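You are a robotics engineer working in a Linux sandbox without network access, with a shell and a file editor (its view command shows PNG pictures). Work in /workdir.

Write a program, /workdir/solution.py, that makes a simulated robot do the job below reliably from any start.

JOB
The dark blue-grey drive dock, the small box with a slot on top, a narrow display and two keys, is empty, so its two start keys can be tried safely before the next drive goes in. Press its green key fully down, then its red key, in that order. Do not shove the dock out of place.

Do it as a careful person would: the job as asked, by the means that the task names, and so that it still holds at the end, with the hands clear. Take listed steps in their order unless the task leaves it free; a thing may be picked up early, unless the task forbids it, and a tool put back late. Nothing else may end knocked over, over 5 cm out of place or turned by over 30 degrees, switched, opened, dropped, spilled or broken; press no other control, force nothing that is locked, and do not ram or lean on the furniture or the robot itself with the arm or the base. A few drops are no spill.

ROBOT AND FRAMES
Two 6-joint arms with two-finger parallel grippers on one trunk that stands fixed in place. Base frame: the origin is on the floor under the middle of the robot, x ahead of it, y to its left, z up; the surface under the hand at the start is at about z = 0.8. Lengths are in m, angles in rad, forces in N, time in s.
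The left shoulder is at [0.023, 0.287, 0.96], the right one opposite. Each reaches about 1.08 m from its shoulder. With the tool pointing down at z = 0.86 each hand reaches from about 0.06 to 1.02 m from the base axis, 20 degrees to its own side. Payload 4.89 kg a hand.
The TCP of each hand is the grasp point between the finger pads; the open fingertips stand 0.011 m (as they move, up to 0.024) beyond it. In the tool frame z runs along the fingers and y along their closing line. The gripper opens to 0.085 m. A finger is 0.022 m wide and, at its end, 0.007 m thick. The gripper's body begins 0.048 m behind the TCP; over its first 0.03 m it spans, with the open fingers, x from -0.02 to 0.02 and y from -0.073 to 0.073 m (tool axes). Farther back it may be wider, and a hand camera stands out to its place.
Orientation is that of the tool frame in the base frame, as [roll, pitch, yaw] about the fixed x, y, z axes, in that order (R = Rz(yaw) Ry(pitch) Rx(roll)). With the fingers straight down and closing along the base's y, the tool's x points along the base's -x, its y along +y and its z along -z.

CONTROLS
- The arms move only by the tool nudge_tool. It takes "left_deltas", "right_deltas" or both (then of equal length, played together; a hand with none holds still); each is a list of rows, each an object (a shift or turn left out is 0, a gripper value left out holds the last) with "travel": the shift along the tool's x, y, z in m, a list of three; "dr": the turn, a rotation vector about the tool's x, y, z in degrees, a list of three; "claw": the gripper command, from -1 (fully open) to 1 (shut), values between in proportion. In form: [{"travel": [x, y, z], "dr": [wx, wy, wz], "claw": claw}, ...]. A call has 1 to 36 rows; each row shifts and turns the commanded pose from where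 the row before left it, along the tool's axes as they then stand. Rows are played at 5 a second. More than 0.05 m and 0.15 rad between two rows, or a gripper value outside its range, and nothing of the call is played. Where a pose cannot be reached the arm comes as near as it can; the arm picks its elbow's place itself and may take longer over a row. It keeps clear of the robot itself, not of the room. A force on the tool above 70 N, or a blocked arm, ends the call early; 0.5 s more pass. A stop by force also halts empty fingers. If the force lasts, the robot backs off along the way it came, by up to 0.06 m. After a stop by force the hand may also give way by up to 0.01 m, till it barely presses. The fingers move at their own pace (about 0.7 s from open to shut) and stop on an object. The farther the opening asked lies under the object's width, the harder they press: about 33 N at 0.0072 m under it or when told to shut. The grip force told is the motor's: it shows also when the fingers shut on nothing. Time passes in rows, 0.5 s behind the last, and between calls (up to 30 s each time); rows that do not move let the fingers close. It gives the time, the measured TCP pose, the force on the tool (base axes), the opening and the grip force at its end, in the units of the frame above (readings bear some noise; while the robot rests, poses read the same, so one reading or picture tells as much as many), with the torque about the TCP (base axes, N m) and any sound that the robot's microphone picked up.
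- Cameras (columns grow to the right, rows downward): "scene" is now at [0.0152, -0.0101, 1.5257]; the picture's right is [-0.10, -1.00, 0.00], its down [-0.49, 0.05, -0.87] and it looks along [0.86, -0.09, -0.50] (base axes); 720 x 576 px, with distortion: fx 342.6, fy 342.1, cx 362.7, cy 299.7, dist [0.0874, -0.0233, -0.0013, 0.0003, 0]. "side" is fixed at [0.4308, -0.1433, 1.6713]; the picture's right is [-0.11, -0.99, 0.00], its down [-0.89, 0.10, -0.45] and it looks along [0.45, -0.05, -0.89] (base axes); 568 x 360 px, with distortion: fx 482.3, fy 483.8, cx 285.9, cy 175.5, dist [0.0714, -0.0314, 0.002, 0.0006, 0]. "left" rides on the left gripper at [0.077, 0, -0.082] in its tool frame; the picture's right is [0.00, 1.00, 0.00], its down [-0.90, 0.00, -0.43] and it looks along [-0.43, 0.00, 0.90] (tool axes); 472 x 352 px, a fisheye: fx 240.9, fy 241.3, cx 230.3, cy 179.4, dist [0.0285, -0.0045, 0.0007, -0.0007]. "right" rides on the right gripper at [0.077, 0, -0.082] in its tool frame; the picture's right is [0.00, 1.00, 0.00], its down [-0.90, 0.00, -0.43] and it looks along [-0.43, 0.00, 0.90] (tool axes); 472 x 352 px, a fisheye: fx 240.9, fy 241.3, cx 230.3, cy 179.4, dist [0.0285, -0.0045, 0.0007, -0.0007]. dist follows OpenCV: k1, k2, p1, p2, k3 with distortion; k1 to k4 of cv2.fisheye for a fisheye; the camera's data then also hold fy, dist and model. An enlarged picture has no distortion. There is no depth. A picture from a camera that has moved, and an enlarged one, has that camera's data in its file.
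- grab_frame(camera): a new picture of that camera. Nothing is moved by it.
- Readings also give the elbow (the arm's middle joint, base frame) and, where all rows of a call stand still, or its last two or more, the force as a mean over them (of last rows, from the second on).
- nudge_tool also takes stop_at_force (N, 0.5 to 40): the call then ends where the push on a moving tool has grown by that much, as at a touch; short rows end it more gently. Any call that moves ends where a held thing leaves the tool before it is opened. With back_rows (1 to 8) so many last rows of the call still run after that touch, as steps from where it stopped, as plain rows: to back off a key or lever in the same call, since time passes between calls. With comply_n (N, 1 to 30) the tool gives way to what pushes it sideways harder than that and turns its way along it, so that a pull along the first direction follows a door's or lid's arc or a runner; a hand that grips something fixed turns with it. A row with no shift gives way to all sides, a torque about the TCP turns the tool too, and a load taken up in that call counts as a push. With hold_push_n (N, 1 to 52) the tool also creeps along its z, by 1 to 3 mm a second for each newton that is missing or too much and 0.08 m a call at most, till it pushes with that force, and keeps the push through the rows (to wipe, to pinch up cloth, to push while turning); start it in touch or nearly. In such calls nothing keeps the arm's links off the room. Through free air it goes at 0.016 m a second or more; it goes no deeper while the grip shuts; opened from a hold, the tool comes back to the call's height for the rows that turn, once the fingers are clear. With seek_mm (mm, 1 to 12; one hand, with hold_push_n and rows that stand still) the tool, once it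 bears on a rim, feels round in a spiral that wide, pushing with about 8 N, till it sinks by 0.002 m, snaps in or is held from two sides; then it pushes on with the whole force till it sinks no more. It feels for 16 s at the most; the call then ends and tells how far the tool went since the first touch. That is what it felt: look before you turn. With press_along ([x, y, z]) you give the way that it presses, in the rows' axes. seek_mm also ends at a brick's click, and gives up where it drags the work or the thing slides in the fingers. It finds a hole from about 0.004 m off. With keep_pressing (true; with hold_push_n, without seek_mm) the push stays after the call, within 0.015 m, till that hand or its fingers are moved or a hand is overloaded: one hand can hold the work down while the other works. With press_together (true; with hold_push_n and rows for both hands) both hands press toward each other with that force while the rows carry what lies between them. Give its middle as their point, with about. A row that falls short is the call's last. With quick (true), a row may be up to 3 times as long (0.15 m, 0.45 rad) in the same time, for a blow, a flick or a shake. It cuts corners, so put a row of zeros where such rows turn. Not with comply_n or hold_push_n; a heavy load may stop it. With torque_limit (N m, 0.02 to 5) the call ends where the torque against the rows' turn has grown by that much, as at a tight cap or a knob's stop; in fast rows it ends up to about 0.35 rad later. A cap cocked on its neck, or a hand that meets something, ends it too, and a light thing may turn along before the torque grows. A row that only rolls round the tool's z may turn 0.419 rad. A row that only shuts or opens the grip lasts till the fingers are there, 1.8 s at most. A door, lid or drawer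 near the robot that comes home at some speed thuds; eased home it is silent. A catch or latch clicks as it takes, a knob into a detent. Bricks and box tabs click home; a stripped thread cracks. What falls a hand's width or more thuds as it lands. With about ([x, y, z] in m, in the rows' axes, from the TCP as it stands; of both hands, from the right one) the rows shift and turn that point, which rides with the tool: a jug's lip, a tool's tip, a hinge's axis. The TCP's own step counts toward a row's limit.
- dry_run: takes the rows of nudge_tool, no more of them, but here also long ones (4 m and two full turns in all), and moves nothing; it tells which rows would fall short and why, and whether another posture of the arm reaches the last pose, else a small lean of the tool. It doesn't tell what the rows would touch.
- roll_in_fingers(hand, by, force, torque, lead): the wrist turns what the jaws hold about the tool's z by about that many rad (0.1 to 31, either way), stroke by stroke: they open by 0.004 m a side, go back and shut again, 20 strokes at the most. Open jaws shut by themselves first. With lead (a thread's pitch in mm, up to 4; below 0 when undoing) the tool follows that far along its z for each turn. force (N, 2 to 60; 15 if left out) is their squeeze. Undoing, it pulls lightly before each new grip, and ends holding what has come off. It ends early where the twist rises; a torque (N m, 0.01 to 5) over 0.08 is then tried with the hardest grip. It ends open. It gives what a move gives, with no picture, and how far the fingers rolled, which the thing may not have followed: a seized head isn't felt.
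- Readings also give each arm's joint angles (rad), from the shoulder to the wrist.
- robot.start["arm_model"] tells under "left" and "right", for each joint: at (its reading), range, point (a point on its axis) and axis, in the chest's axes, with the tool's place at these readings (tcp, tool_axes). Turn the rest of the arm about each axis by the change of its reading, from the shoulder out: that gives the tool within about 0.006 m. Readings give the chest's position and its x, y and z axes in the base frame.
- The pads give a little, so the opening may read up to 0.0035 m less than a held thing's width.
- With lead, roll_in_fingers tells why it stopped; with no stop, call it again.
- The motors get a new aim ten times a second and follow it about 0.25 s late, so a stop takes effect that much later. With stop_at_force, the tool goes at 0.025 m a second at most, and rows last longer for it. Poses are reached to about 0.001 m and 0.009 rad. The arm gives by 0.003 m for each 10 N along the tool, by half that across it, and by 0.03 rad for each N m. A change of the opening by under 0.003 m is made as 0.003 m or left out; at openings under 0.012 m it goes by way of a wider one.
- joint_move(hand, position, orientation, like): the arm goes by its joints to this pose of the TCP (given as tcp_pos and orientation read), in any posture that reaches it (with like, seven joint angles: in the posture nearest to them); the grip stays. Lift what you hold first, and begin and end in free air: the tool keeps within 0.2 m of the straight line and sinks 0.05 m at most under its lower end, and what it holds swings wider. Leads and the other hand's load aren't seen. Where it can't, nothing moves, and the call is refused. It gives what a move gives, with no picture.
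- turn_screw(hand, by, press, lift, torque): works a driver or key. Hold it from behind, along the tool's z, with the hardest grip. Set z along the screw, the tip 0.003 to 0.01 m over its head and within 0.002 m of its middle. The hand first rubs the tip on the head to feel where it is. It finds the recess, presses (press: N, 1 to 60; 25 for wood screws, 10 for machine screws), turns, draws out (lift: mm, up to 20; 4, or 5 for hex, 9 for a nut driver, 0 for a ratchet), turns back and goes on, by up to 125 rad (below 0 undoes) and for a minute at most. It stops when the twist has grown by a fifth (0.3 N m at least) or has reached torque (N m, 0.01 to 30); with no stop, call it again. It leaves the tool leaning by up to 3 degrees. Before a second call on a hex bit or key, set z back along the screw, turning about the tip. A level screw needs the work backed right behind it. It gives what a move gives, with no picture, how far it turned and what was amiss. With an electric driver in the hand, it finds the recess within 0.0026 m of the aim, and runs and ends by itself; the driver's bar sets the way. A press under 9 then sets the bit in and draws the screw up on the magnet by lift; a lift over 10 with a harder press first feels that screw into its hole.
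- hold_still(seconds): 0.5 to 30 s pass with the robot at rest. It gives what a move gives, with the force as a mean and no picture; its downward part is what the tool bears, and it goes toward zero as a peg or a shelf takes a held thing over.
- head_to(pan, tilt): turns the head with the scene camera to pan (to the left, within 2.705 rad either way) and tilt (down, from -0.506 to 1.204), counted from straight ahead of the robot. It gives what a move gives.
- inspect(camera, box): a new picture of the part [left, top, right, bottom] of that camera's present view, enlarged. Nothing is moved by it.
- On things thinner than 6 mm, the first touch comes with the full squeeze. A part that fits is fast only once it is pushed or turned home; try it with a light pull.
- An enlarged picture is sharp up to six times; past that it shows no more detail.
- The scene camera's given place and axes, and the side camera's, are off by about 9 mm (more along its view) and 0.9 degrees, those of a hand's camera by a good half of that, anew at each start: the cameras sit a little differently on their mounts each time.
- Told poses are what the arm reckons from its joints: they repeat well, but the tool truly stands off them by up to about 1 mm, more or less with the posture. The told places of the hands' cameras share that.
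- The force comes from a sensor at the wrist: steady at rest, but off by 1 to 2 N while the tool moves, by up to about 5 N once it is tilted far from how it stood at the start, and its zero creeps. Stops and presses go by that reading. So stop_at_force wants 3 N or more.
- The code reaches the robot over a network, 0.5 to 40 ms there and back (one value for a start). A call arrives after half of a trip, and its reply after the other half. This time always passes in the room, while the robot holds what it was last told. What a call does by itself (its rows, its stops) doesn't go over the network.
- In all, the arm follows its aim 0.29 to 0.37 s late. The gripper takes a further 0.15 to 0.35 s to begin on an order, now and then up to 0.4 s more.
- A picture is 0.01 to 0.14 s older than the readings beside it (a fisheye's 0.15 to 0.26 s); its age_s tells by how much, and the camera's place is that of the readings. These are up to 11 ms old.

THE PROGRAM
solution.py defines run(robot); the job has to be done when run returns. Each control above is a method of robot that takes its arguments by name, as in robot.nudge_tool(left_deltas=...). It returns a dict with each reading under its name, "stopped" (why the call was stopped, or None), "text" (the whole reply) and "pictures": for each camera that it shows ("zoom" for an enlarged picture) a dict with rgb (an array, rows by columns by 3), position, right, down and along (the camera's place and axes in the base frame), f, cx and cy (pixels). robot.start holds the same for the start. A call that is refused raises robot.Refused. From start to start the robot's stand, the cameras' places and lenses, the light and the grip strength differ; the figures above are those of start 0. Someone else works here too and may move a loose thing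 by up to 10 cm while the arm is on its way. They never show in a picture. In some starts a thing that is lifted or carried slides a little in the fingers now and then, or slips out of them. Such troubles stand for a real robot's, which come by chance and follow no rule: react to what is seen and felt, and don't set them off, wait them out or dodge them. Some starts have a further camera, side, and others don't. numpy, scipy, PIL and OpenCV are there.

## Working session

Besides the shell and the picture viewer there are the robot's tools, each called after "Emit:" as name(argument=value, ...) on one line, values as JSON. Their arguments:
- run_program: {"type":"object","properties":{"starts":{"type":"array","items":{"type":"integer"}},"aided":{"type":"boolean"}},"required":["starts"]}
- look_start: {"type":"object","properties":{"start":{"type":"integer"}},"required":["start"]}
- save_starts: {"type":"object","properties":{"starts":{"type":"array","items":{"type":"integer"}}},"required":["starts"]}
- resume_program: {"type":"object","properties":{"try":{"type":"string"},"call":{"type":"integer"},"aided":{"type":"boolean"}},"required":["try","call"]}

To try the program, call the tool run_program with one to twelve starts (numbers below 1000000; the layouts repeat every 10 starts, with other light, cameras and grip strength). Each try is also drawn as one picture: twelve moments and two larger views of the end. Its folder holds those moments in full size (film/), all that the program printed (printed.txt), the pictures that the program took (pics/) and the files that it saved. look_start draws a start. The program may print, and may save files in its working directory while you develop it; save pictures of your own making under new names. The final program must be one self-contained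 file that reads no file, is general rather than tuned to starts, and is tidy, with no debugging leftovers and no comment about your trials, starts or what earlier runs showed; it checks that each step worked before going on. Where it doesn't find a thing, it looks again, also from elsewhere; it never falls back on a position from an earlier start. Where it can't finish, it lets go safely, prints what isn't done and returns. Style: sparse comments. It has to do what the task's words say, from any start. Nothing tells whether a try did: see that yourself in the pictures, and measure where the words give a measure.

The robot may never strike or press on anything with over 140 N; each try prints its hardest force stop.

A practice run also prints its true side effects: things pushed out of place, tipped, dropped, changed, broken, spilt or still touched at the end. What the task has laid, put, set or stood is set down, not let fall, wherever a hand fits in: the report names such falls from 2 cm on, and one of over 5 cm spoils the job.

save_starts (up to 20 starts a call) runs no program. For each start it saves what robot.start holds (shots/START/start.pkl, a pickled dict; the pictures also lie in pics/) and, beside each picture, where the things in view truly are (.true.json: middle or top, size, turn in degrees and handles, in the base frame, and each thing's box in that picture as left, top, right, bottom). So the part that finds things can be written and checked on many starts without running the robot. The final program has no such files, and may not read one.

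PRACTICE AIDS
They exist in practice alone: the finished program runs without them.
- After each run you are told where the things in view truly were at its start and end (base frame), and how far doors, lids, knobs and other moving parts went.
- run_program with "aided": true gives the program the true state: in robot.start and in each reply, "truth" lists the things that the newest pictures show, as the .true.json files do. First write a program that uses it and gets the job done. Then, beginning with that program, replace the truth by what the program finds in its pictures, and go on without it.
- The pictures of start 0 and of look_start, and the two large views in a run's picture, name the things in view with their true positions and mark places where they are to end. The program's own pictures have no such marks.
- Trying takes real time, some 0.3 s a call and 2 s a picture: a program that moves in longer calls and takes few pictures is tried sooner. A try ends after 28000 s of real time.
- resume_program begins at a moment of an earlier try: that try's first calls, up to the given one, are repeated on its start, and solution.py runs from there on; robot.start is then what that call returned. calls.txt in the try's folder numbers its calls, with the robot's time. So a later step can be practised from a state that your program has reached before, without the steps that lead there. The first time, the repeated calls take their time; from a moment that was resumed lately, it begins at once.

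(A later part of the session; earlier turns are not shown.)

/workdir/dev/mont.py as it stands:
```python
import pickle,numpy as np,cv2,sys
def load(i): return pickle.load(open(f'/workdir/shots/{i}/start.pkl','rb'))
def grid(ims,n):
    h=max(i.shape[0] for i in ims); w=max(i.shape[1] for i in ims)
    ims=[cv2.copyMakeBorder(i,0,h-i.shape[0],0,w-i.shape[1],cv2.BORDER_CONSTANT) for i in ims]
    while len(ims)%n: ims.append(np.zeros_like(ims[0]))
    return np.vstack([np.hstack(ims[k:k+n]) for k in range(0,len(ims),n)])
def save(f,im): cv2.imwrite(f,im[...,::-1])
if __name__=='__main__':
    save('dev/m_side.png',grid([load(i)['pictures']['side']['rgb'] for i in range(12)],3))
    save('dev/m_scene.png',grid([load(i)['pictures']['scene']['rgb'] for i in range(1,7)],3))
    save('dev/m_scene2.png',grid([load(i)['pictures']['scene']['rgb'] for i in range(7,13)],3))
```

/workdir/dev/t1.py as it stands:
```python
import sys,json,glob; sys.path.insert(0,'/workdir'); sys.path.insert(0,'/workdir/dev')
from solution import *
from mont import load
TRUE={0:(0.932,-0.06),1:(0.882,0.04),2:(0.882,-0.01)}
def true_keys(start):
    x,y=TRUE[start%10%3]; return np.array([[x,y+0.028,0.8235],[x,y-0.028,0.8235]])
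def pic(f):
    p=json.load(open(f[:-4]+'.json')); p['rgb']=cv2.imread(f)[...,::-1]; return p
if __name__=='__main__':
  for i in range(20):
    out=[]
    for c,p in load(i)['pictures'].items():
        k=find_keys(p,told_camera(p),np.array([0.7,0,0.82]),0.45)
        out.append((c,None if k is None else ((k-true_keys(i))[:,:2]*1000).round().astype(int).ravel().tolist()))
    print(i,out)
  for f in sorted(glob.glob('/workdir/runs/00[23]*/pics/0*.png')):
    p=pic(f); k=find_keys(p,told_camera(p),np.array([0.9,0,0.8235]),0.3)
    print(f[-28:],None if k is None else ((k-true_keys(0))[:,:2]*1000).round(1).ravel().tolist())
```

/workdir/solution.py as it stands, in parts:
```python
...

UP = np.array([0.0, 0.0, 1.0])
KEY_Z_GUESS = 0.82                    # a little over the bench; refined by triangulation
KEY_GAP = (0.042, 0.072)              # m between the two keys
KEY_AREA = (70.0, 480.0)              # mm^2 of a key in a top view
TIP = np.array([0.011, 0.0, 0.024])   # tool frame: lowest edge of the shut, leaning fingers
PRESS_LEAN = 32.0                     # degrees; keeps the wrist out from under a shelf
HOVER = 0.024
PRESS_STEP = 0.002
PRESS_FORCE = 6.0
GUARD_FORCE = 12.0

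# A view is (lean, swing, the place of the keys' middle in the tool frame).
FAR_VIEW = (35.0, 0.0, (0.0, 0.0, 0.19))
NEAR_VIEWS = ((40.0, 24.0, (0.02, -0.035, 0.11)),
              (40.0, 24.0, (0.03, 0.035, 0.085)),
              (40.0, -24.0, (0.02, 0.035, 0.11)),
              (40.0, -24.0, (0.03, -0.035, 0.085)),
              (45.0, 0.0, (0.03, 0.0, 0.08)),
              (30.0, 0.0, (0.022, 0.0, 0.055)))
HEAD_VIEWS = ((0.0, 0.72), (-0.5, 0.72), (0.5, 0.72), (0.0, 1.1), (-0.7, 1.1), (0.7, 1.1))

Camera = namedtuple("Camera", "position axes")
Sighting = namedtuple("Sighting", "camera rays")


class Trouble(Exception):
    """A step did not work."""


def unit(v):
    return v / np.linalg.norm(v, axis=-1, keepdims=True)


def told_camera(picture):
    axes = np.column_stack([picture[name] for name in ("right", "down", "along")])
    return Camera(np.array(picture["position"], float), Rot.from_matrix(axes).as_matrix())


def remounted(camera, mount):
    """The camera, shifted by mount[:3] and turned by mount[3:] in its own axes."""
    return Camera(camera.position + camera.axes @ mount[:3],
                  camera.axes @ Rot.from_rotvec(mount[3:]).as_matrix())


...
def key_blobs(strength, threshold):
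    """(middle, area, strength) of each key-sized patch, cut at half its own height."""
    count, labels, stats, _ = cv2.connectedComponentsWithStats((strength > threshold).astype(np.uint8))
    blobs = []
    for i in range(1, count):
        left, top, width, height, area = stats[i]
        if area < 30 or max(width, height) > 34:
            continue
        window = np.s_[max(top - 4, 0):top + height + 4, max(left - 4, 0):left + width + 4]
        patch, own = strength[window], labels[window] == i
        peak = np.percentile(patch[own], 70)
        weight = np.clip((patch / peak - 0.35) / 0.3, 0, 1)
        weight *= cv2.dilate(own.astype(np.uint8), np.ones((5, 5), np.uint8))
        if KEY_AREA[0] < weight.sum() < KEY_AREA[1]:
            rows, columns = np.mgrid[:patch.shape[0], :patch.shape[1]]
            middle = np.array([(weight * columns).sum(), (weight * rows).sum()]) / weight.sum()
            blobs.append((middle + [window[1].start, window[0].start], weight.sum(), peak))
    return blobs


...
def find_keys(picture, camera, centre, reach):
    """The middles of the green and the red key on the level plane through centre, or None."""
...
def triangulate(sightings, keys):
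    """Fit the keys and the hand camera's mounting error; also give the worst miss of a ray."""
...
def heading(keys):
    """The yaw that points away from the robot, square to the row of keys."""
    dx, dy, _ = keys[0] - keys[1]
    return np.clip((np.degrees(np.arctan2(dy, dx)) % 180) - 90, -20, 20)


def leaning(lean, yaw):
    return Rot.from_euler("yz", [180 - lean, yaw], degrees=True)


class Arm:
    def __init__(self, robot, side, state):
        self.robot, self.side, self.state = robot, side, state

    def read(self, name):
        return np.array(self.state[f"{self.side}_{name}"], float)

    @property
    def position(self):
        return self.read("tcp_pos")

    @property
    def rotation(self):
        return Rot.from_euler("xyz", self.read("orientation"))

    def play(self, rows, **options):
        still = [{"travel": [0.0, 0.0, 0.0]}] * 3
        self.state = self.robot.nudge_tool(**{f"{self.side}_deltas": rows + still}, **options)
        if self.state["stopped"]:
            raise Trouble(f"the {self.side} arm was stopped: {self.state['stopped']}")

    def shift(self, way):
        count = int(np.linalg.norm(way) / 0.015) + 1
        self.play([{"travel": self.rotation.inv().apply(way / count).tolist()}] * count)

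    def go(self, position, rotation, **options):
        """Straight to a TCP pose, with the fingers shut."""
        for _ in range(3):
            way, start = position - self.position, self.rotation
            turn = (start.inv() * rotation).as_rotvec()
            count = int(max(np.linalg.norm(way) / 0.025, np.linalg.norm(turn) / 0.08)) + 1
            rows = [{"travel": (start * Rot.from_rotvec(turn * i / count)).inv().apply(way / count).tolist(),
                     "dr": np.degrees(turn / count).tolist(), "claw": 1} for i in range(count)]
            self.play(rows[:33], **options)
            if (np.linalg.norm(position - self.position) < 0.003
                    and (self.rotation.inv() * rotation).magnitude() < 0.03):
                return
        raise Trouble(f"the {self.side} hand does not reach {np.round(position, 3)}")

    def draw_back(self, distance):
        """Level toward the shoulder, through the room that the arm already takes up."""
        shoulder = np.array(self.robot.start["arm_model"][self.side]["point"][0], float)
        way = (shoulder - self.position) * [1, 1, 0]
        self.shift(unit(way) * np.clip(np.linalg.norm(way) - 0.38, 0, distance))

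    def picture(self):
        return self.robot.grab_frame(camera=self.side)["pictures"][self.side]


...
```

```bash
cd /workdir; python3 - <<'E'
src=open('solution.py').read()
head=src[:src.index('class Arm:')]
old=head[head.index('UP = '):head.index('Camera = namedtuple')]
head=head.replace(old,'''UP = np.array([0.0, 0.0, 1.0])
KEYS = ("green", "red")
ATTEMPTS = 5

BENCH = np.array([0.7, 0.0, 0.82])    # middle of the searched area, at a first guess of key height
BENCH_REACH = 0.6
KEY_GAP = (0.042, 0.072)              # m between the two keys
KEY_AREA = (70.0, 480.0)              # mm^2 of a key in a top view

TIP = np.array([0.011, 0.0, 0.024])   # tool frame: lowest edge of the shut, leaning fingers
PRESS_LEAN = 32.0                     # degrees; keeps the wrist out from under a shelf
HOVER = 0.026                         # tip heights over a key's middle
READY = 0.009
PRESS_STEP = 0.002
PRESS_DEPTH = 0.022
PRESS_FORCE = 6.0                     # N, well over a key's spring
GUARD_FORCE = 10.0

HEAD_VIEWS = ((0.0, 0.72), (-0.5, 0.72), (0.5, 0.72), (0.0, 1.1), (-0.7, 1.1), (0.7, 1.1))

# A hand view is (lean, swing, place of the keys' middle in the tool frame).
FAR_VIEWS = ((35.0, 0.0, (0.0, 0.0, 0.19)),
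             (42.0, 12.0, (0.03, -0.07, 0.18)),
             (42.0, -12.0, (0.03, 0.07, 0.18)))
NEAR_VIEWS = ((40.0, 24.0, (0.02, -0.035, 0.11)),
              (40.0, 24.0, (0.03, 0.035, 0.085)),
              (40.0, -24.0, (0.02, 0.035, 0.11)),
              (40.0, -24.0, (0.03, -0.035, 0.085)),
              (45.0, 0.0, (0.03, 0.0, 0.08)),
              (PRESS_LEAN, 0.0, (0.025, 0.0, 0.07)))

''')
head=head.replace('"""(middle, area, strength) of each','"""(middle, area, peak) of each')
tail='''class Arm:
    def __init__(self, robot, side):
        self.robot, self.side, self.state = robot, side, robot.start
        self.home = self.position, self.rotation

    def read(self, name):
        return np.array(self.state[f"{self.side}_{name}"], float)

    @property
    def position(self):
        return self.read("tcp_pos")

    @property
    def rotation(self):
        return Rot.from_euler("xyz", self.read("orientation"))

    @property
    def upward_force(self):
        return self.read("mean force" if f"{self.side}_mean force" in self.state else "contact_force")[2]

    def picture(self):
        return self.robot.grab_frame(camera=self.side)["pictures"][self.side]

    def play(self, rows, **options):
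        settle = [{"travel": [0.0, 0.0, 0.0]}] * 3
        self.state = self.robot.nudge_tool(**{f"{self.side}_deltas": rows + settle}, **options)
        if self.state["stopped"]:
            raise Trouble(f"the {self.side} arm was stopped: {self.state['stopped']}")

    def shift(self, way):
        count = int(np.linalg.norm(way) / 0.015) + 1
        self.play([{"travel": self.rotation.inv().apply(way / count).tolist()}] * count)

    def go(self, position, rotation, claw=1, **options):
        """Move the TCP straight to a pose and check that it got there."""
        for _ in range(3):
            way, start = position - self.position, self.rotation
            turn = (start.inv() * rotation).as_rotvec()
            count = int(max(np.linalg.norm(way) / 0.025, np.linalg.norm(turn) / 0.08)) + 1
            turned = [start * Rot.from_rotvec(turn * i / count) for i in range(count)]
            rows = [{"travel": now.inv().apply(way / count).tolist(),
                     "dr": np.degrees(turn / count).tolist(), "claw": claw} for now in turned]
            self.play(rows[:33], **options)
            if (np.linalg.norm(position - self.position) < 0.0025
                    and (self.rotation.inv() * rotation).magnitude() < 0.03):
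                return
        raise Trouble(f"the {self.side} hand does not reach {np.round(position, 3)}")

    def make_room(self):
        """Draw back toward the shoulder, through space that the arm already takes up."""
        shoulder = np.array(self.robot.start["arm_model"][self.side]["point"][0], float)
        way = (shoulder - self.home[0]) * [1, 1, 0]
        distance = np.clip(np.linalg.norm(way) - 0.38, 0, 0.12)
        self.go(self.home[0] + unit(way) * distance, self.home[1], claw=-1)


class Dock:
    """The dock's two keys, as one hand sees and presses them."""

    def __init__(self, arm, keys):
        self.arm, self.keys, self.mount = arm, keys, np.zeros(6)

    def go_to_view(self, lean, swing, place):
        rotation = leaning(lean, heading(self.keys) + swing)
        self.arm.go(self.keys.mean(axis=0) - rotation.apply(place), rotation)

    def look(self):
        """The keys and the rays to them from where the hand is, or None twice."""
        for _ in range(2):
            picture = self.arm.picture()
            camera = remounted(told_camera(picture), self.mount)
            seen = find_keys(picture, camera, self.keys.mean(axis=0), 0.22)
            if seen is not None:
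                return seen, Sighting(camera, unit((seen - camera.position) @ camera.axes))
        return None, None

    def survey(self):
        """Locate the keys from several sides, which also calibrates the hand camera."""
        for view in FAR_VIEWS:
            self.go_to_view(*view)
            seen, _ = self.look()
            if seen is not None:
                self.keys = seen
                break
        else:
            raise Trouble("the hand camera does not find the keys")
        sightings, swings = [], set()
        for view in FAR_VIEWS[:1] + NEAR_VIEWS:
            self.go_to_view(*view)
            seen, sighting = self.look()
            if seen is None:
                continue
            if np.linalg.norm(seen - self.keys, axis=1).max() > 0.035:
                raise Trouble("the dock is no longer where it was seen")
            sightings.append(sighting)
            swings.add(view[1])
        if len(sightings) < 5 or len(swings) < 3:
            raise Trouble("too few views show the keys")
        keys, mount, miss = triangulate(sightings, self.keys)
        if miss > 0.0015:
            raise Trouble("the views of the keys do not agree")
        self.keys, self.mount = keys, mount

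    def check_in_place(self):
        seen, _ = self.look()
        if seen is None or np.linalg.norm(seen - self.keys, axis=1).max() > 0.003:
            raise Trouble("the keys are not seen at their measured place")

    def tip_over(self, key, height):
        rotation = leaning(PRESS_LEAN, heading(self.keys))
        point = self.keys[KEYS.index(key)] + height * UP
        self.arm.go(point - rotation.apply(TIP), rotation, stop_at_force=GUARD_FORCE)

    def press(self, key):
        """Push straight down until the key has clicked and stands on its stop, then let go."""
        arm = self.arm
        if arm.read("grip_width") > 0.004:
            raise Trouble("the fingers are not shut")
        self.tip_over(key, HOVER)
        self.check_in_place()
        depth, clicked, firm = 0.0, False, False
        try:
            self.tip_over(key, READY)
            free = arm.upward_force
            while not firm and depth < PRESS_DEPTH:
                depth += PRESS_STEP
                arm.shift(-PRESS_STEP * UP)
                clicked |= "click" in str(arm.state.get("heard"))
                firm = arm.upward_force - free > PRESS_FORCE
        finally:
            arm.shift((depth + HOVER - READY) * UP)
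        if not (clicked and firm):
            raise Trouble(f"the {key} key did not " + ("reach its stop" if clicked else "click"))
        self.check_in_place()

    def leave(self):
        try:
            self.go_to_view(*FAR_VIEWS[0])
        except Trouble as trouble:
            print(f"While backing off: {trouble}.")
        self.arm.go(*self.arm.home, claw=-1)


def search_pictures(robot):
    """Enlarged head pictures of the bench, part by part, then those of the other cameras."""
    height, width = robot.start["pictures"]["scene"]["rgb"].shape[:2]
    middle = [width // 3, height // 3, 2 * width // 3, 2 * height // 3]
    for pan, tilt in HEAD_VIEWS:
        robot.head_to(pan=pan, tilt=tilt)
        yield robot.inspect(camera="scene", box=middle)["pictures"]["zoom"]
    for name in ("side", "left", "right"):
        if name in robot.start["pictures"]:
            yield robot.grab_frame(camera=name)["pictures"][name]


def search(robot, arms):
    """A rough place of the keys; the arms are drawn out of the view if they hide them."""
    for _ in range(2):
        for picture in search_pictures(robot):
            keys = find_keys(picture, told_camera(picture), BENCH, BENCH_REACH)
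            if keys is not None:
                return keys
        for arm in arms:
            arm.make_room()
    raise Trouble("no camera finds the dock")


def run(robot):
    arms = [Arm(robot, "left"), Arm(robot, "right")]
    waiting = list(KEYS)
    for attempt in range(ATTEMPTS):
        dock = None
        try:
            keys = search(robot, arms)
            working, idle = arms if keys[:, 1].mean() > 0 else arms[::-1]
            if attempt in (2, 3):    # try the other hand, with its own camera and reach
                working, idle = idle, working
            idle.make_room()
            dock = Dock(working, keys)
            dock.survey()
            while waiting:
                dock.press(waiting[0])
                print(f"The {waiting.pop(0)} key clicked and went down to its stop.")
        except (Trouble, robot.Refused) as trouble:
            print(f"Attempt {attempt + 1}: {trouble}.")
        try:
            if dock:
                dock.leave()
        except (Trouble, robot.Refused) as trouble:
            print(f"The hand is not back at its start: {trouble}.")
            break
        if not waiting:
            break
    if waiting:
        print("Not done: pressing the " + " and then the ".join(waiting) + " key.")
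    else:
        print("Done: green, then red, with the dock in its place.")
'''
open('solution.py','w').write(head+tail)
E
python3 -c "import solution"; cd dev; python3 -c "
from mont import *
import glob
ims=[]
for s in (2,4,7,14):
    fs=[f for f in sorted(glob.glob(f'../runs/004_start{s}/pics/*.png')) if '/000' not in f]
    ims+=[cv2.resize(cv2.imread(f)[...,::-1],(330,246),interpolation=cv2.INTER_AREA) for f in [fs[i] for i in (0,1,2,4,7)]]
save('z.png',grid(ims,5))
print([round(load(i)['pictures']['scene']['f']) for i in range(20)],[round(load(i)['pictures']['left']['f']) for i in range(20)])"
```

```text
[343, 309, 316, 265, 272, 306, 268, 343, 269, 364, 357, 265, 359, 313, 306, 266, 299, 274, 278, 315] [241, 241, 241, 241, 241, 241, 241, 241, 241, 241, 241, 241, 241, 241, 241, 241, 241, 241, 241, 241]
```

View /workdir/dev/z.png

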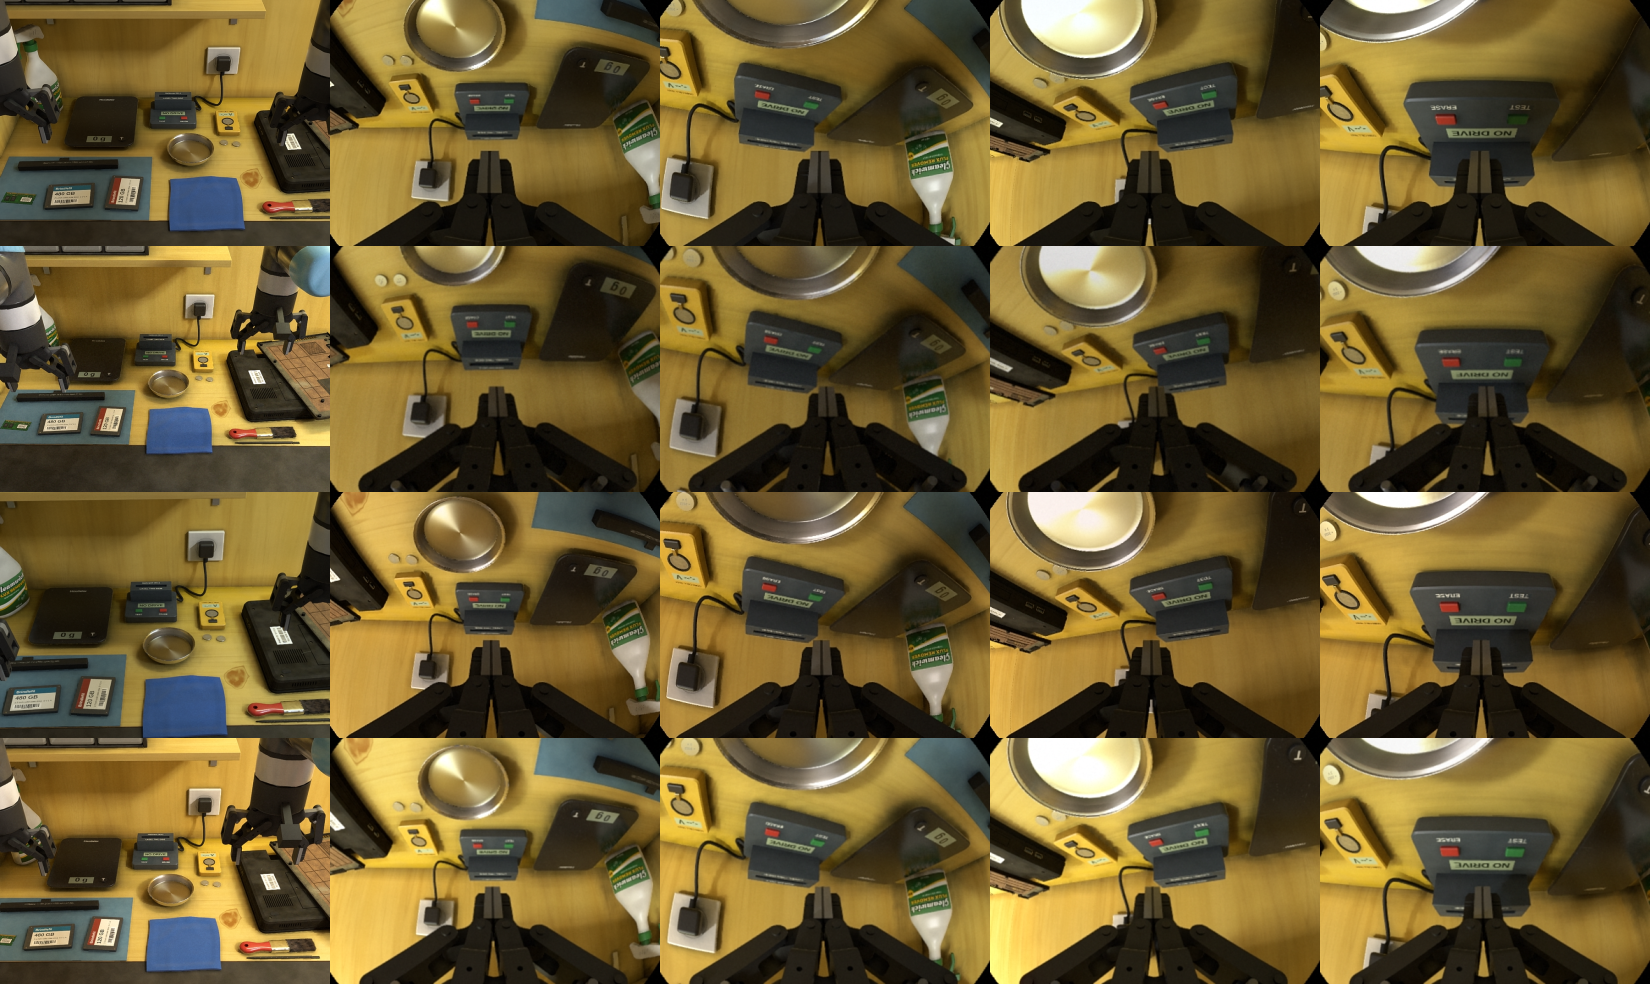

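Emit:
run_program(starts=[0,21,22,23])

```text
start 0: the program ran to its end; ended at 63 s after 45 calls; force stops 0; side effects: none; picture: runs/005_start0/film.png
truly, at the start (base frame, m): test key middle [0.932, -0.032, 0.823], slid to -0.0 (shut 0.0, open 0.002); erase key middle [0.932, -0.088, 0.823], slid to -0.0 (shut 0.0, open 0.002); dust brush middle [0.635, -0.325, 0.808], turned -86.0 degrees; nylon spudger middle [0.607, -0.331, 0.802], turned -89.0 degrees; old laptop middle [0.831, -0.471, 0.823], turned -85.0 degrees; 480 GB drive middle [0.665, 0.16, 0.805], turned -86.0 degrees; microfibre cloth middle [0.648, -0.128, 0.803], its own corners [[0.571, -0.052, 0.803], [0.574, -0.2, 0.803], [0.722, -0.2, 0.803], [0.719, -0.053, 0.803]], 100% lying open; old laptop lid middle [0.83, -0.471, 0.804], turned to -0.0 degrees (shut 0.0, open 130.0); antistatic pad middle [0.7, 0.16, 0.801], turned -90.0 degrees; used 120 GB drive middle [0.675, 0.045, 0.805], turned -4.0 degrees; bottom cover middle [0.844, -0.519, 0.843], turned -165.0 degrees; 8 GB memory module middle [0.66, 0.27, 0.803], turned -96.0 degrees; coin cell middle [0.849, -0.215, 0.802], turned -40.0 degrees; coin cell middle [0.855, -0.185, 0.802], turned -90.0 degrees; laptop battery pack middle [0.768, 0.18, 0.811], turned -88.0 degrees; tester key middle [0.896, -0.2, 0.817], slid to -0.0 (shut 0.0, open 0.002)
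truly, at the end (base frame, m): test key middle [0.932, -0.032, 0.823], slid to -0.0 (shut 0.0, open 0.002); erase key middle [0.932, -0.088, 0.823], slid to -0.0 (shut 0.0, open 0.002); dust brush middle [0.635, -0.325, 0.808], turned -86.0 degrees; nylon spudger middle [0.607, -0.331, 0.802], turned -89.0 degrees; old laptop middle [0.831, -0.471, 0.823], turned -85.0 degrees; microfibre cloth middle [0.648, -0.128, 0.803], its own corners [[0.571, -0.052, 0.803], [0.574, -0.2, 0.803], [0.722, -0.2, 0.803], [0.719, -0.053, 0.803]], 100% lying open; old laptop lid middle [0.83, -0.471, 0.804], turned to -0.0 degrees (shut 0.0, open 130.0); bottom cover middle [0.844, -0.519, 0.843], turned -165.0 degrees; coin cell middle [0.849, -0.215, 0.802], turned -40.0 degrees; coin cell middle [0.855, -0.185, 0.802], turned -90.0 degrees; tester key middle [0.896, -0.2, 0.817], slid to -0.0 (shut 0.0, open 0.002); 480 GB drive middle [0.665, 0.16, 0.805], turned -86.0 degrees; rim contact middle [0.908, -0.2, 0.817], slid to -0.0 (shut 0.0, open 0.008); steel parts dish middle [0.805, -0.1, 0.815], turned -90.0 degrees; 8 GB memory module middle [0.66, 0.27, 0.803], turned -96.0 degrees; coin cell tester middle [0.93, -0.2, 0.809], turned -90.0 degrees
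truly, parts that move: test key slides from 0 (shut) to 2 (open) mm: -0 at the start, -0 to 2 on the way, -0 at the end; erase key slides from 0 (shut) to 2 (open) mm: -0 at the start, -0 to 2 on the way, -0 at the end; old laptop lid turns from 0 (shut) to 130 (open) degrees: -0 at the start, -0 to -0 on the way, -0 at the end; tester key slides from 0 (shut) to 2 (open) mm: -0 at the start, -0 to -0 on the way, -0 at the end; rim contact slides from 0 (shut) to 8 (open) mm: -0 at the start, -0 to -0 on the way, -0 at the end; kitchen scale tare button slides from 0 (shut) to 2 (open) mm: -0 at the start, -0 to -0 on the way, -0 at the end; bottom right small parts cabinet drawer slides from 0 (shut) to 125 (open) mm: 0 at the start, 0 to 0 on the way, 0 at the end
The green key clicked and went down to its stop.
The red key clicked and went down to its stop.
Done: green, then red, with the dock in its place.

start 21: the program ran to its end; ended at 67 s after 46 calls; force stops 0; side effects: none; picture: runs/005_start21/film.png
truly, at the start (base frame, m): test key middle [0.882, 0.068, 0.823], slid to -0.0 (shut 0.0, open 0.002); erase key middle [0.882, 0.012, 0.823], slid to -0.0 (shut 0.0, open 0.002); dust brush middle [0.585, -0.225, 0.808], turned -86.0 degrees; nylon spudger middle [0.557, -0.231, 0.802], turned -89.0 degrees; 480 GB drive middle [0.615, 0.26, 0.805], turned -86.0 degrees; antistatic pad middle [0.65, 0.26, 0.801], turned -90.0 degrees; used 120 GB drive middle [0.625, 0.145, 0.805], turned -4.0 degrees; microfibre cloth middle [0.598, -0.028, 0.803], its own corners [[0.521, 0.048, 0.803], [0.524, -0.1, 0.803], [0.672, -0.1, 0.803], [0.669, 0.047, 0.803]], 100% lying open; 8 GB memory module middle [0.61, 0.37, 0.803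], turned -96.0 degrees; laptop battery pack middle [0.718, 0.28, 0.811], turned -88.0 degrees; coin cell middle [0.799, -0.115, 0.802], turned -40.0 degrees; coin cell middle [0.805, -0.085, 0.802], turned -90.0 degrees; old laptop middle [0.781, -0.371, 0.823], turned -85.0 degrees; steel parts dish middle [0.755, 0.0, 0.815], turned -90.0 degrees; tester key middle [0.846, -0.1, 0.817], slid to -0.0 (shut 0.0, open 0.002); old laptop lid middle [0.78, -0.371, 0.804], turned to -0.0 degrees (shut 0.0, open 130.0)
truly, at the end (base frame, m): test key middle [0.882, 0.068, 0.823], slid to -0.0 (shut 0.0, open 0.002); erase key middle [0.882, 0.012, 0.823], slid to -0.0 (shut 0.0, open 0.002); nylon spudger middle [0.557, -0.231, 0.802], turned -89.0 degrees; dust brush middle [0.585, -0.225, 0.808], turned -86.0 degrees; 480 GB drive middle [0.615, 0.26, 0.805], turned -86.0 degrees; antistatic pad middle [0.65, 0.26, 0.801], turned -90.0 degrees; used 120 GB drive middle [0.625, 0.145, 0.805], turned -4.0 degrees; 8 GB memory module middle [0.61, 0.37, 0.803], turned -96.0 degrees; laptop battery pack middle [0.718, 0.28, 0.811], turned -88.0 degrees; microfibre cloth middle [0.598, -0.028, 0.803], its own corners [[0.521, 0.048, 0.803], [0.524, -0.1, 0.803], [0.672, -0.1, 0.803], [0.669, 0.047, 0.803]], 100% lying open; kitchen scale tare button middle [0.799, 0.165, 0.819], slid to -0.0 (shut 0.0, open 0.002); old laptop middle [0.781, -0.371, 0.823], turned -85.0 degrees; coin cell middle [0.887, 0.293, 1.173], turned 10.0 degrees; old laptop lid middle [0.78, -0.371, 0.804], turned to -0.0 degrees (shut 0.0, open 130.0); spare rubber foot middle [0.878, 0.105, 1.173], turned -90.0 degrees; bottom cover middle [0.794, -0.419, 0.843], turned -165.0 degrees
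truly, parts that move: test key slides from 0 (shut) to 2 (open) mm: -0 at the start, -0 to 2 on the way, -0 at the end; erase key slides from 0 (shut) to 2 (open) mm: -0 at the start, -0 to 2 on the way, -0 at the end; tester key slides from 0 (shut) to 2 (open) mm: -0 at the start, -0 to -0 on the way, -0 at the end; old laptop lid turns from 0 (shut) to 130 (open) degrees: -0 at the start, -0 to -0 on the way, -0 at the end; rim contact slides from 0 (shut) to 8 (open) mm: -0 at the start, -0 to -0 on the way, -0 at the end; kitchen scale tare button slides from 0 (shut) to 2 (open) mm: -0 at the start, -0 to -0 on the way, -0 at the end
The green key clicked and went down to its stop.
The red key clicked and went down to its stop.
Done: green, then red, with the dock in its place.

start 22: the program ran to its end; ended at 65 s after 44 calls; force stops 0; side effects: none; picture: runs/005_start22/film.png
truly, at the start (base frame, m): test key middle [0.882, 0.018, 0.823], slid to -0.0 (shut 0.0, open 0.002); erase key middle [0.882, -0.038, 0.823], slid to -0.0 (shut 0.0, open 0.002); 8 GB memory module middle [0.61, 0.32, 0.803], turned -96.0 degrees; dust brush middle [0.585, -0.275, 0.808], turned -86.0 degrees; 480 GB drive middle [0.615, 0.21, 0.805], turned -86.0 degrees; nylon spudger middle [0.557, -0.281, 0.802], turned -89.0 degrees; antistatic pad middle [0.65, 0.21, 0.801], turned -90.0 degrees; laptop battery pack middle [0.718, 0.23, 0.811], turned -88.0 degrees; used 120 GB drive middle [0.625, 0.095, 0.805], turned -4.0 degrees; microfibre cloth middle [0.598, -0.078, 0.803], its own corners [[0.521, -0.002, 0.803], [0.524, -0.15, 0.803], [0.672, -0.15, 0.803], [0.669, -0.003, 0.803]], 100% lying open; flux remover bottle trigger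 middle [0.898, 0.348, 1.025], turned to -0.0 degrees (shut 0.0, open 20.0); coin cell middle [0.887, 0.243, 1.173], turned 10.0 degrees; old laptop middle [0.781, -0.421, 0.823], turned -85.0 degrees; coin cell middle [0.911, 0.243, 1.173], turned 60.0 degrees; old laptop lid middle [0.78, -0.421, 0.804], turned to -0.0 degrees (shut 0.0, open 130.0); kitchen scale tare button middle [0.799, 0.115, 0.819], slid to -0.0 (shut 0.0, open 0.002)
truly, at the end (base frame, m): test key middle [0.882, 0.018, 0.823], slid to -0.0 (shut 0.0, open 0.002); erase key middle [0.882, -0.038, 0.823], slid to -0.0 (shut 0.0, open 0.002); dust brush middle [0.585, -0.275, 0.808], turned -86.0 degrees; nylon spudger middle [0.557, -0.281, 0.802], turned -89.0 degrees; 8 GB memory module middle [0.61, 0.32, 0.803], turned -96.0 degrees; 480 GB drive middle [0.615, 0.21, 0.805], turned -86.0 degrees; microfibre cloth middle [0.598, -0.078, 0.803], its own corners [[0.521, -0.002, 0.803], [0.524, -0.15, 0.803], [0.672, -0.15, 0.803], [0.669, -0.003, 0.803]], 100% lying open; antistatic pad middle [0.65, 0.21, 0.801], turned -90.0 degrees; old laptop middle [0.781, -0.421, 0.823], turned -85.0 degrees; laptop battery pack middle [0.718, 0.23, 0.811], turned -88.0 degrees; old laptop lid middle [0.78, -0.421, 0.804], turned to -0.0 degrees (shut 0.0, open 130.0); coin cell middle [0.799, -0.165, 0.802], turned -40.0 degrees; bottom cover middle [0.794, -0.469, 0.843], turned -165.0 degrees; used 120 GB drive middle [0.625, 0.095, 0.805], turned -4.0 degrees; coin cell middle [0.805, -0.135, 0.802], turned -90.0 degrees; steel parts dish middle [0.755, -0.05, 0.815], turned -90.0 degrees
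truly, parts that move: test key slides from 0 (shut) to 2 (open) mm: -0 at the start, -0 to 2 on the way, -0 at the end; erase key slides from 0 (shut) to 2 (open) mm: -0 at the start, -0 to 2 on the way, -0 at the end; flux remover bottle trigger turns from 0 (shut) to 20 (open) degrees: -0 at the start, -0 to -0 on the way, -0 at the end; old laptop lid turns from 0 (shut) to 130 (open) degrees: -0 at the start, -0 to -0 on the way, -0 at the end; kitchen scale tare button slides from 0 (shut) to 2 (open) mm: -0 at the start, -0 to -0 on the way, -0 at the end; tester key slides from 0 (shut) to 2 (open) mm: -0 at the start, -0 to -0 on the way, -0 at the end; rim contact slides from 0 (shut) to 8 (open) mm: -0 at the start, -0 to -0 on the way, -0 at the end; bottom right small parts cabinet drawer slides from 0 (shut) to 125 (open) mm: 0 at the start, 0 to 0 on the way, 0 at the end
The green key clicked and went down to its stop.
The red key clicked and went down to its stop.
Done: green, then red, with the dock in its place.

start 23: the program ran to its end; ended at 65 s after 43 calls; force stops 0; side effects: none; picture: runs/005_start23/film.png
truly, at the start (base frame, m): test key middle [0.932, -0.032, 0.823], slid to -0.0 (shut 0.0, open 0.002); erase key middle [0.932, -0.088, 0.823], slid to -0.0 (shut 0.0, open 0.002); dust brush middle [0.635, -0.325, 0.808], turned -86.0 degrees; nylon spudger middle [0.607, -0.331, 0.802], turned -89.0 degrees; old laptop middle [0.831, -0.471, 0.823], turned -85.0 degrees; bottom cover middle [0.844, -0.519, 0.843], turned -165.0 degrees; old laptop lid middle [0.83, -0.471, 0.804], turned to -0.0 degrees (shut 0.0, open 130.0); 480 GB drive middle [0.665, 0.16, 0.805], turned -86.0 degrees; used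 120 GB drive middle [0.675, 0.045, 0.805], turned -4.0 degrees; microfibre cloth middle [0.648, -0.128, 0.803], its own corners [[0.571, -0.052, 0.803], [0.574, -0.2, 0.803], [0.722, -0.2, 0.803], [0.719, -0.053, 0.803]], 100% lying open; antistatic pad middle [0.7, 0.16, 0.801], turned -90.0 degrees; coin cell middle [0.849, -0.215, 0.802], turned -40.0 degrees; 8 GB memory module middle [0.66, 0.27, 0.803], turned -96.0 degrees; coin cell middle [0.855, -0.185, 0.802], turned -90.0 degrees; laptop battery pack middle [0.768, 0.18, 0.811], turned -88.0 degrees; tester key middle [0.896, -0.2, 0.817], slid to -0.0 (shut 0.0, open 0.002)
truly, at the end (base frame, m): test key middle [0.932, -0.032, 0.823], slid to -0.0 (shut 0.0, open 0.002); erase key middle [0.932, -0.088, 0.823], slid to -0.0 (shut 0.0, open 0.002); dust brush middle [0.635, -0.325, 0.808], turned -86.0 degrees; nylon spudger middle [0.607, -0.331, 0.802], turned -89.0 degrees; old laptop middle [0.831, -0.471, 0.823], turned -85.0 degrees; bottom cover middle [0.844, -0.519, 0.843], turned -165.0 degrees; old laptop lid middle [0.83, -0.471, 0.804], turned to -0.0 degrees (shut 0.0, open 130.0); microfibre cloth middle [0.648, -0.128, 0.803], its own corners [[0.571, -0.052, 0.803], [0.574, -0.2, 0.803], [0.722, -0.2, 0.803], [0.719, -0.053, 0.803]], 100% lying open; coin cell middle [0.849, -0.215, 0.802], turned -40.0 degrees; coin cell middle [0.855, -0.185, 0.802], turned -90.0 degrees; tester key middle [0.896, -0.2, 0.817], slid to -0.0 (shut 0.0, open 0.002); 480 GB drive middle [0.665, 0.16, 0.805], turned -86.0 degrees; 8 GB memory module middle [0.66, 0.27, 0.803], turned -96.0 degrees; rim contact middle [0.908, -0.2, 0.817], slid to -0.0 (shut 0.0, open 0.008); steel parts dish middle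 [0.805, -0.1, 0.815], turned -90.0 degrees; antistatic pad middle [0.7, 0.16, 0.801], turned -90.0 degrees
truly, parts that move: test key slides from 0 (shut) to 2 (open) mm: -0 at the start, -0 to 2 on the way, -0 at the end; erase key slides from 0 (shut) to 2 (open) mm: -0 at the start, -0 to 2 on the way, -0 at the end; old laptop lid turns from 0 (shut) to 130 (open) degrees: -0 at the start, -0 to -0 on the way, -0 at the end; tester key slides from 0 (shut) to 2 (open) mm: -0 at the start, -0 to -0 on the way, -0 at the end; rim contact slides from 0 (shut) to 8 (open) mm: -0 at the start, -0 to -0 on the way, -0 at the end; kitchen scale tare button slides from 0 (shut) to 2 (open) mm: -0 at the start, -0 to -0 on the way, -0 at the end
The green key clicked and went down to its stop.
The red key clicked and went down to its stop.
Done: green, then red, with the dock in its place.
```

View /workdir/runs/005_start21/film.png

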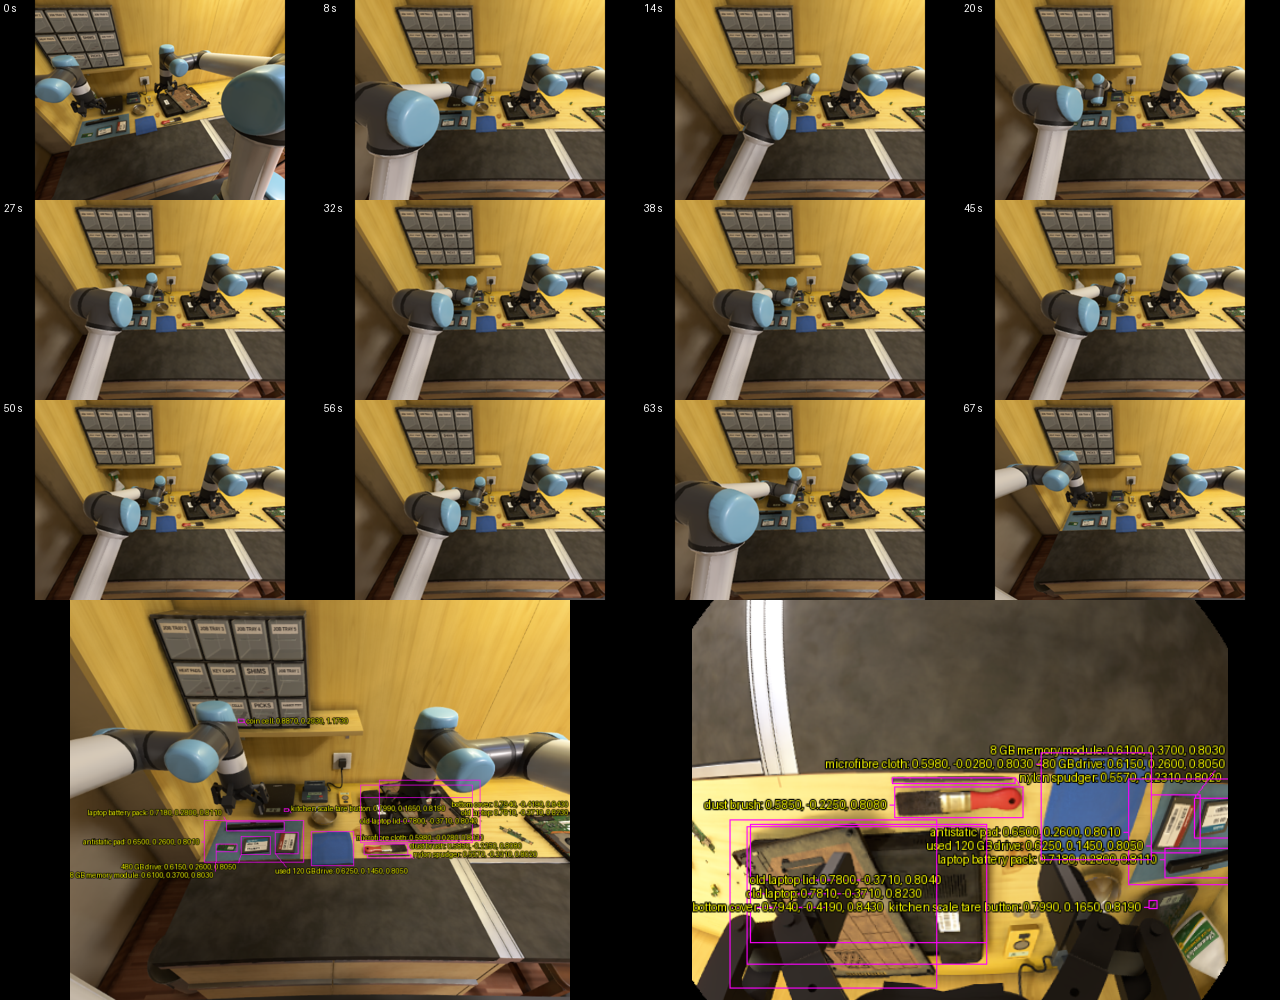

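```bash
cd /workdir; cp solution.py dev/v1.py; cat > dev/t2.py <<'E'
# Offline margin test of the detector: the tries' pictures, made darker, tinted, blurred and noisy.
import sys,glob,re; sys.path.insert(0,'/workdir/dev')
from t1 import *
rng=np.random.default_rng(0)
def aug(rgb,kind):
    x=rgb.astype(np.float32)
    if kind=='dark': x*=0.45; x+=rng.normal(0,3,x.shape)
    if kind=='bright': x*=1.7
    if kind=='warm': x*=[1.25,0.95,0.6]
    if kind=='cold': x*=[0.75,1,1.35]
    if kind=='blur': x=cv2.GaussianBlur(x,(0,0),1.5)
    if kind=='noise': x+=rng.normal(0,9,x.shape)
    if kind=='pale': x=0.55*x+0.45*x.mean(2,keepdims=True)
    if kind=='haze': x=0.8*x+35
    return np.clip(x,0,255).astype(np.uint8)
kinds=['none','dark','bright','warm','cold','blur','noise','pale','haze']
res={}
for d in sorted(sum([glob.glob(f'/workdir/runs/{p}_start*') for p in sys.argv[1:]],[])):
    s=int(d.split('start')[-1]); T=true_keys(s)
    for f in sorted(glob.glob(d+'/pics/*.png')):
        if '/000_' in f: continue
        p=pic(f); rgb=p['rgb']; z='zoom' in f; base=None
        for k in kinds:
            p['rgb']=aug(rgb,k); r=find_keys(p,told_camera(p),T.mean(0),0.45 if z else 0.15)
            if k=='none': base=r
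            e=np.nan if r is None or base is None else np.abs(r-base).max()*1000
            res.setdefault((z,k),[]).append(e)
            if k=='none' and r is None: print('miss',f)
for (z,k),v in res.items():
    v=np.array(v); print('head' if z else 'hand',k,len(v),'missed',np.isnan(v).sum(),'shift mm p95 %.2f max %.2f'%(np.nanpercentile(v,95),np.nanmax(v)))
E
time python3 dev/t2.py 004 005
```

```text
head none 12 missed 0 shift mm p95 0.00 max 0.00
head dark 12 missed 0 shift mm p95 0.50 max 0.54
head bright 12 missed 0 shift mm p95 0.10 max 0.11
head warm 12 missed 0 shift mm p95 0.08 max 0.09
head cold 12 missed 0 shift mm p95 0.14 max 0.18
head blur 12 missed 0 shift mm p95 0.65 max 0.65
head noise 12 missed 0 shift mm p95 0.65 max 0.85
head pale 12 missed 0 shift mm p95 0.52 max 0.76
head haze 12 missed 0 shift mm p95 0.54 max 0.74
hand none 104 missed 0 shift mm p95 0.00 max 0.00
hand dark 104 missed 0 shift mm p95 0.43 max 0.73
hand bright 104 missed 0 shift mm p95 0.09 max 0.10
hand warm 104 missed 0 shift mm p95 0.18 max 0.23
hand cold 104 missed 0 shift mm p95 0.12 max 0.22
hand blur 104 missed 0 shift mm p95 0.44 max 0.51
hand noise 104 missed 0 shift mm p95 0.58 max 0.70
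hand pale 104 missed 5 shift mm p95 1.19 max 2.05
hand haze 104 missed 8 shift mm p95 0.50 max 0.88
real	0m46.774s
user	0m45.997s
sys	0m2.928s
```

```bash
cd /workdir; python3 - <<'E'
s=open('solution.py').read()
a=s.index('    def go(self'); b=s.index('    def make_room')
s=s[:a]+'''    def rows_to(self, position, rotation, claw=1):
        way, start = position - self.position, self.rotation
        turn = (start.inv() * rotation).as_rotvec()
        count = int(max(np.linalg.norm(way) / 0.025, np.linalg.norm(turn) / 0.08)) + 1
        turned = [start * Rot.from_rotvec(turn * i / count) for i in range(count)]
        return [{"travel": now.inv().apply(way / count).tolist(),
                 "dr": np.degrees(turn / count).tolist(), "claw": claw} for now in turned[:MOST_ROWS]]

    def reaches(self, position, rotation):
        reply = self.robot.dry_run(**{f"{self.side}_deltas": self.rows_to(position, rotation)})
        return "every row is in reach" in reply["text"]

    def go(self, position, rotation, claw=1, **options):
        """Move the TCP straight to a pose and check that it got there."""
        for _ in range(3):
            self.play(self.rows_to(position, rotation, claw), **options)
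            if (np.linalg.norm(position - self.position) < 0.0025
                    and (self.rotation.inv() * rotation).magnitude() < 0.03):
                return
        raise Trouble(f"the {self.side} hand does not reach {np.round(position, 3)}")

'''+s[b:]
s=s.replace('ATTEMPTS = 5\n','ATTEMPTS = 5\nMOST_ROWS = 33                        # leaves room in a call for the rows that settle\n')
a=s.index('    def go_to_view'); b=s.index('    def tip_over')
s=s[:a]+'''    def view_pose(self, lean, swing, place):
        rotation = leaning(lean, heading(self.keys) + swing)
        return self.keys.mean(axis=0) - rotation.apply(place), rotation

    def look(self):
        """The keys as the hand camera shows them now, or None."""
        for _ in range(2):
            picture = self.arm.picture()
            camera = remounted(told_camera(picture), self.mount)
            keys = find_keys(picture, camera, self.keys.mean(axis=0), 0.22)
            if keys is not None:
                return Sighting(camera, keys, unit((keys - camera.position) @ camera.axes))
        return None

    def look_from(self, view):
        pose = self.view_pose(*view)
        if not self.arm.reaches(*pose):
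            return None
        self.arm.go(*pose)
        return self.look()

    def offset(self, sighting):
        return np.linalg.norm(sighting.keys - self.keys, axis=1).max()

    def survey(self):
        """Locate the keys from several sides, which also calibrates the hand camera."""
        first = next(filter(None, map(self.look_from, FAR_VIEWS)), None)
        if first is None:
            raise Trouble(f"the {self.arm.side} hand gets no view of the keys")
        self.keys = first.keys
        sightings, swings = [first], set()
        for view in NEAR_VIEWS:
            sighting = self.look_from(view)
            if sighting is None:
                continue
            if self.offset(sighting) > 0.035:
                raise Trouble("the dock is no longer where it was seen")
            sightings.append(sighting)
            swings.add(view[1])
        if len(sightings) < 5 or len(swings) < 2:
            raise Trouble("too few views show the keys")
        keys, mount, miss = triangulate(sightings, self.keys)
        if miss > 0.0015:
            raise Trouble("the views of the keys do not agree")
        self.keys, self.mount = keys, mount

    def check_in_place(self):
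        sighting = self.look()
        if sighting is None or self.offset(sighting) > 0.003:
            raise Trouble("the keys are not seen at their measured place")

'''+s[b:]
s=s.replace('namedtuple("Sighting", "camera rays")','namedtuple("Sighting", "camera keys rays")')
a=s.index('    def leave'); b=s.index('def search_pictures')
s=s[:a]+'''    def leave(self):
        """Back away from the dock, then to where the hand began."""
        clear = self.view_pose(*FAR_VIEWS[0])
        if self.arm.position[2] < clear[0][2] - 0.02 and self.arm.reaches(*clear):
            self.arm.go(*clear)
        self.arm.go(*self.arm.home, claw=-1)


'''+s[b:]
open('solution.py','w').write(s)
open('dev/v2.py','w').write(s)
hook='''

_run = run
def run(robot):
    global search, find_keys, TIP
    case = CASES[round(robot.start["left_tcp_pos"][0], 4)]
    print("CASE", case)
    n = {"search": 0, "find": 0, "press": 0, "survey": 0}
    s0, f0, p0, v0 = search, find_keys, Dock.press, Dock.survey
    def search(robot, arms):
        n["search"] += 1
        k = s0(robot, arms)
        if n["search"] == 1 and case[0] == "shift":
            k = k + case[1]
        return k
    def find_keys(picture, camera, centre, reach):
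        k = f0(picture, camera, centre, reach)
        if case[0] == "blind" and reach > 0.5:
            n["find"] += 1
            print("search picture", n["find"], None if k is None else k.mean(0).round(3))
            if n["find"] <= 9: return None
        return k
    def survey(self):
        n["survey"] += 1
        if case[0] == "swap" and n["survey"] <= 2: raise Trouble("injected")
        if case[0] == "swap": print(robot.dry_run(left_deltas=[{"travel": [-0.9, 0, 0]}]))
        v0(self)
        print("survey", self.arm.side, self.keys.round(4).tolist())
        if case[0] == "moved" and n["survey"] == 1: self.keys = self.keys + [-0.02, 0.01, 0]
    def press(self, key):
        global TIP
        n["press"] += 1
        TIP = np.array([0.011, 0, 0.024])
        if case[0] == "miss" and n["press"] in (1, 3): TIP = TIP + [-0.0119, 0, 0.0074]
        p0(self, key)
    Dock.survey, Dock.press = survey, press
    _run(robot)
CASES = {0.4833: ("shift", [0, -0.1, 0]), 0.5079: ("shift", [-0.1, 0, 0]), 0.5428: ("swap",), 0.5089: ("swap",), 0.5189: ("blind",), 0.5221: ("miss",), 0.4866: ("moved",)}
'''
open('solution.py','w').write(s+hook)
E
python3 -c "import solution"; cat > dev/t3.py <<'E'
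import sys,glob; sys.path.insert(0,'/workdir/dev')
from t1 import *
for d in sorted(glob.glob('/workdir/runs/00[45]_start*')):
    s=int(d.split('start')[-1]); T=true_keys(s); S=[]
    for f in [f for f in sorted(glob.glob(d+'/pics/*.png')) if '/000_' not in f and 'zoom' not in f][:8]:
        p=pic(f); c=told_camera(p); k=find_keys(p,c,T.mean(0),0.15); S.append(Sighting(c,k,unit((k-c.position)@c.axes)))
    S=S[-7:]
    print(s,[((triangulate([S[i] for i in idx],S[0].keys)[0]-T).mean(0)*1000).round(1).tolist() for idx in (range(7),(0,1,2,5,6),(0,3,4,5,6))])
E
python3 dev/t3.py
```

```text
0 [[-0.6, -1.1, -0.6], [-0.1, -1.6, 0.3], [-0.5, -0.4, -0.1]]
1 [[0.4, -0.1, -0.7], [1.3, -0.2, 0.2], [-0.5, -0.1, -2.1]]
14 [[0.2, -0.8, 0.2], [0.6, -0.5, 0.5], [-0.2, -0.9, -0.4]]
2 [[-0.6, -1.4, 0.7], [-0.6, -2.4, 1.3], [-0.3, -0.3, 1.2]]
3 [[0.1, -1.5, -0.7], [-0.2, -0.4, -1.8], [-0.1, -2.3, -1.5]]
4 [[-0.5, -2.0, 0.1], [-0.4, -1.7, -0.0], [-0.9, -2.0, -0.2]]
5 [[-0.1, -0.9, -0.1], [0.1, -0.7, -0.5], [-0.2, -1.3, -0.4]]
7 [[-0.6, -0.3, -0.5], [-0.6, -0.3, -1.1], [-0.7, -0.5, -0.5]]
0 [[-0.7, -0.9, -0.1], [-0.8, -1.0, -0.2], [-0.5, -0.9, 0.6]]
21 [[0.1, -0.2, 1.8], [-0.0, 0.0, 1.4], [0.0, -0.4, 1.6]]
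22 [[0.0, 0.2, -0.8], [0.4, 0.9, -0.8], [-0.3, -0.4, -1.3]]
23 [[-1.3, -0.2, -2.8], [-1.6, 1.1, -3.9], [-1.5, -1.7, -3.7]]
```

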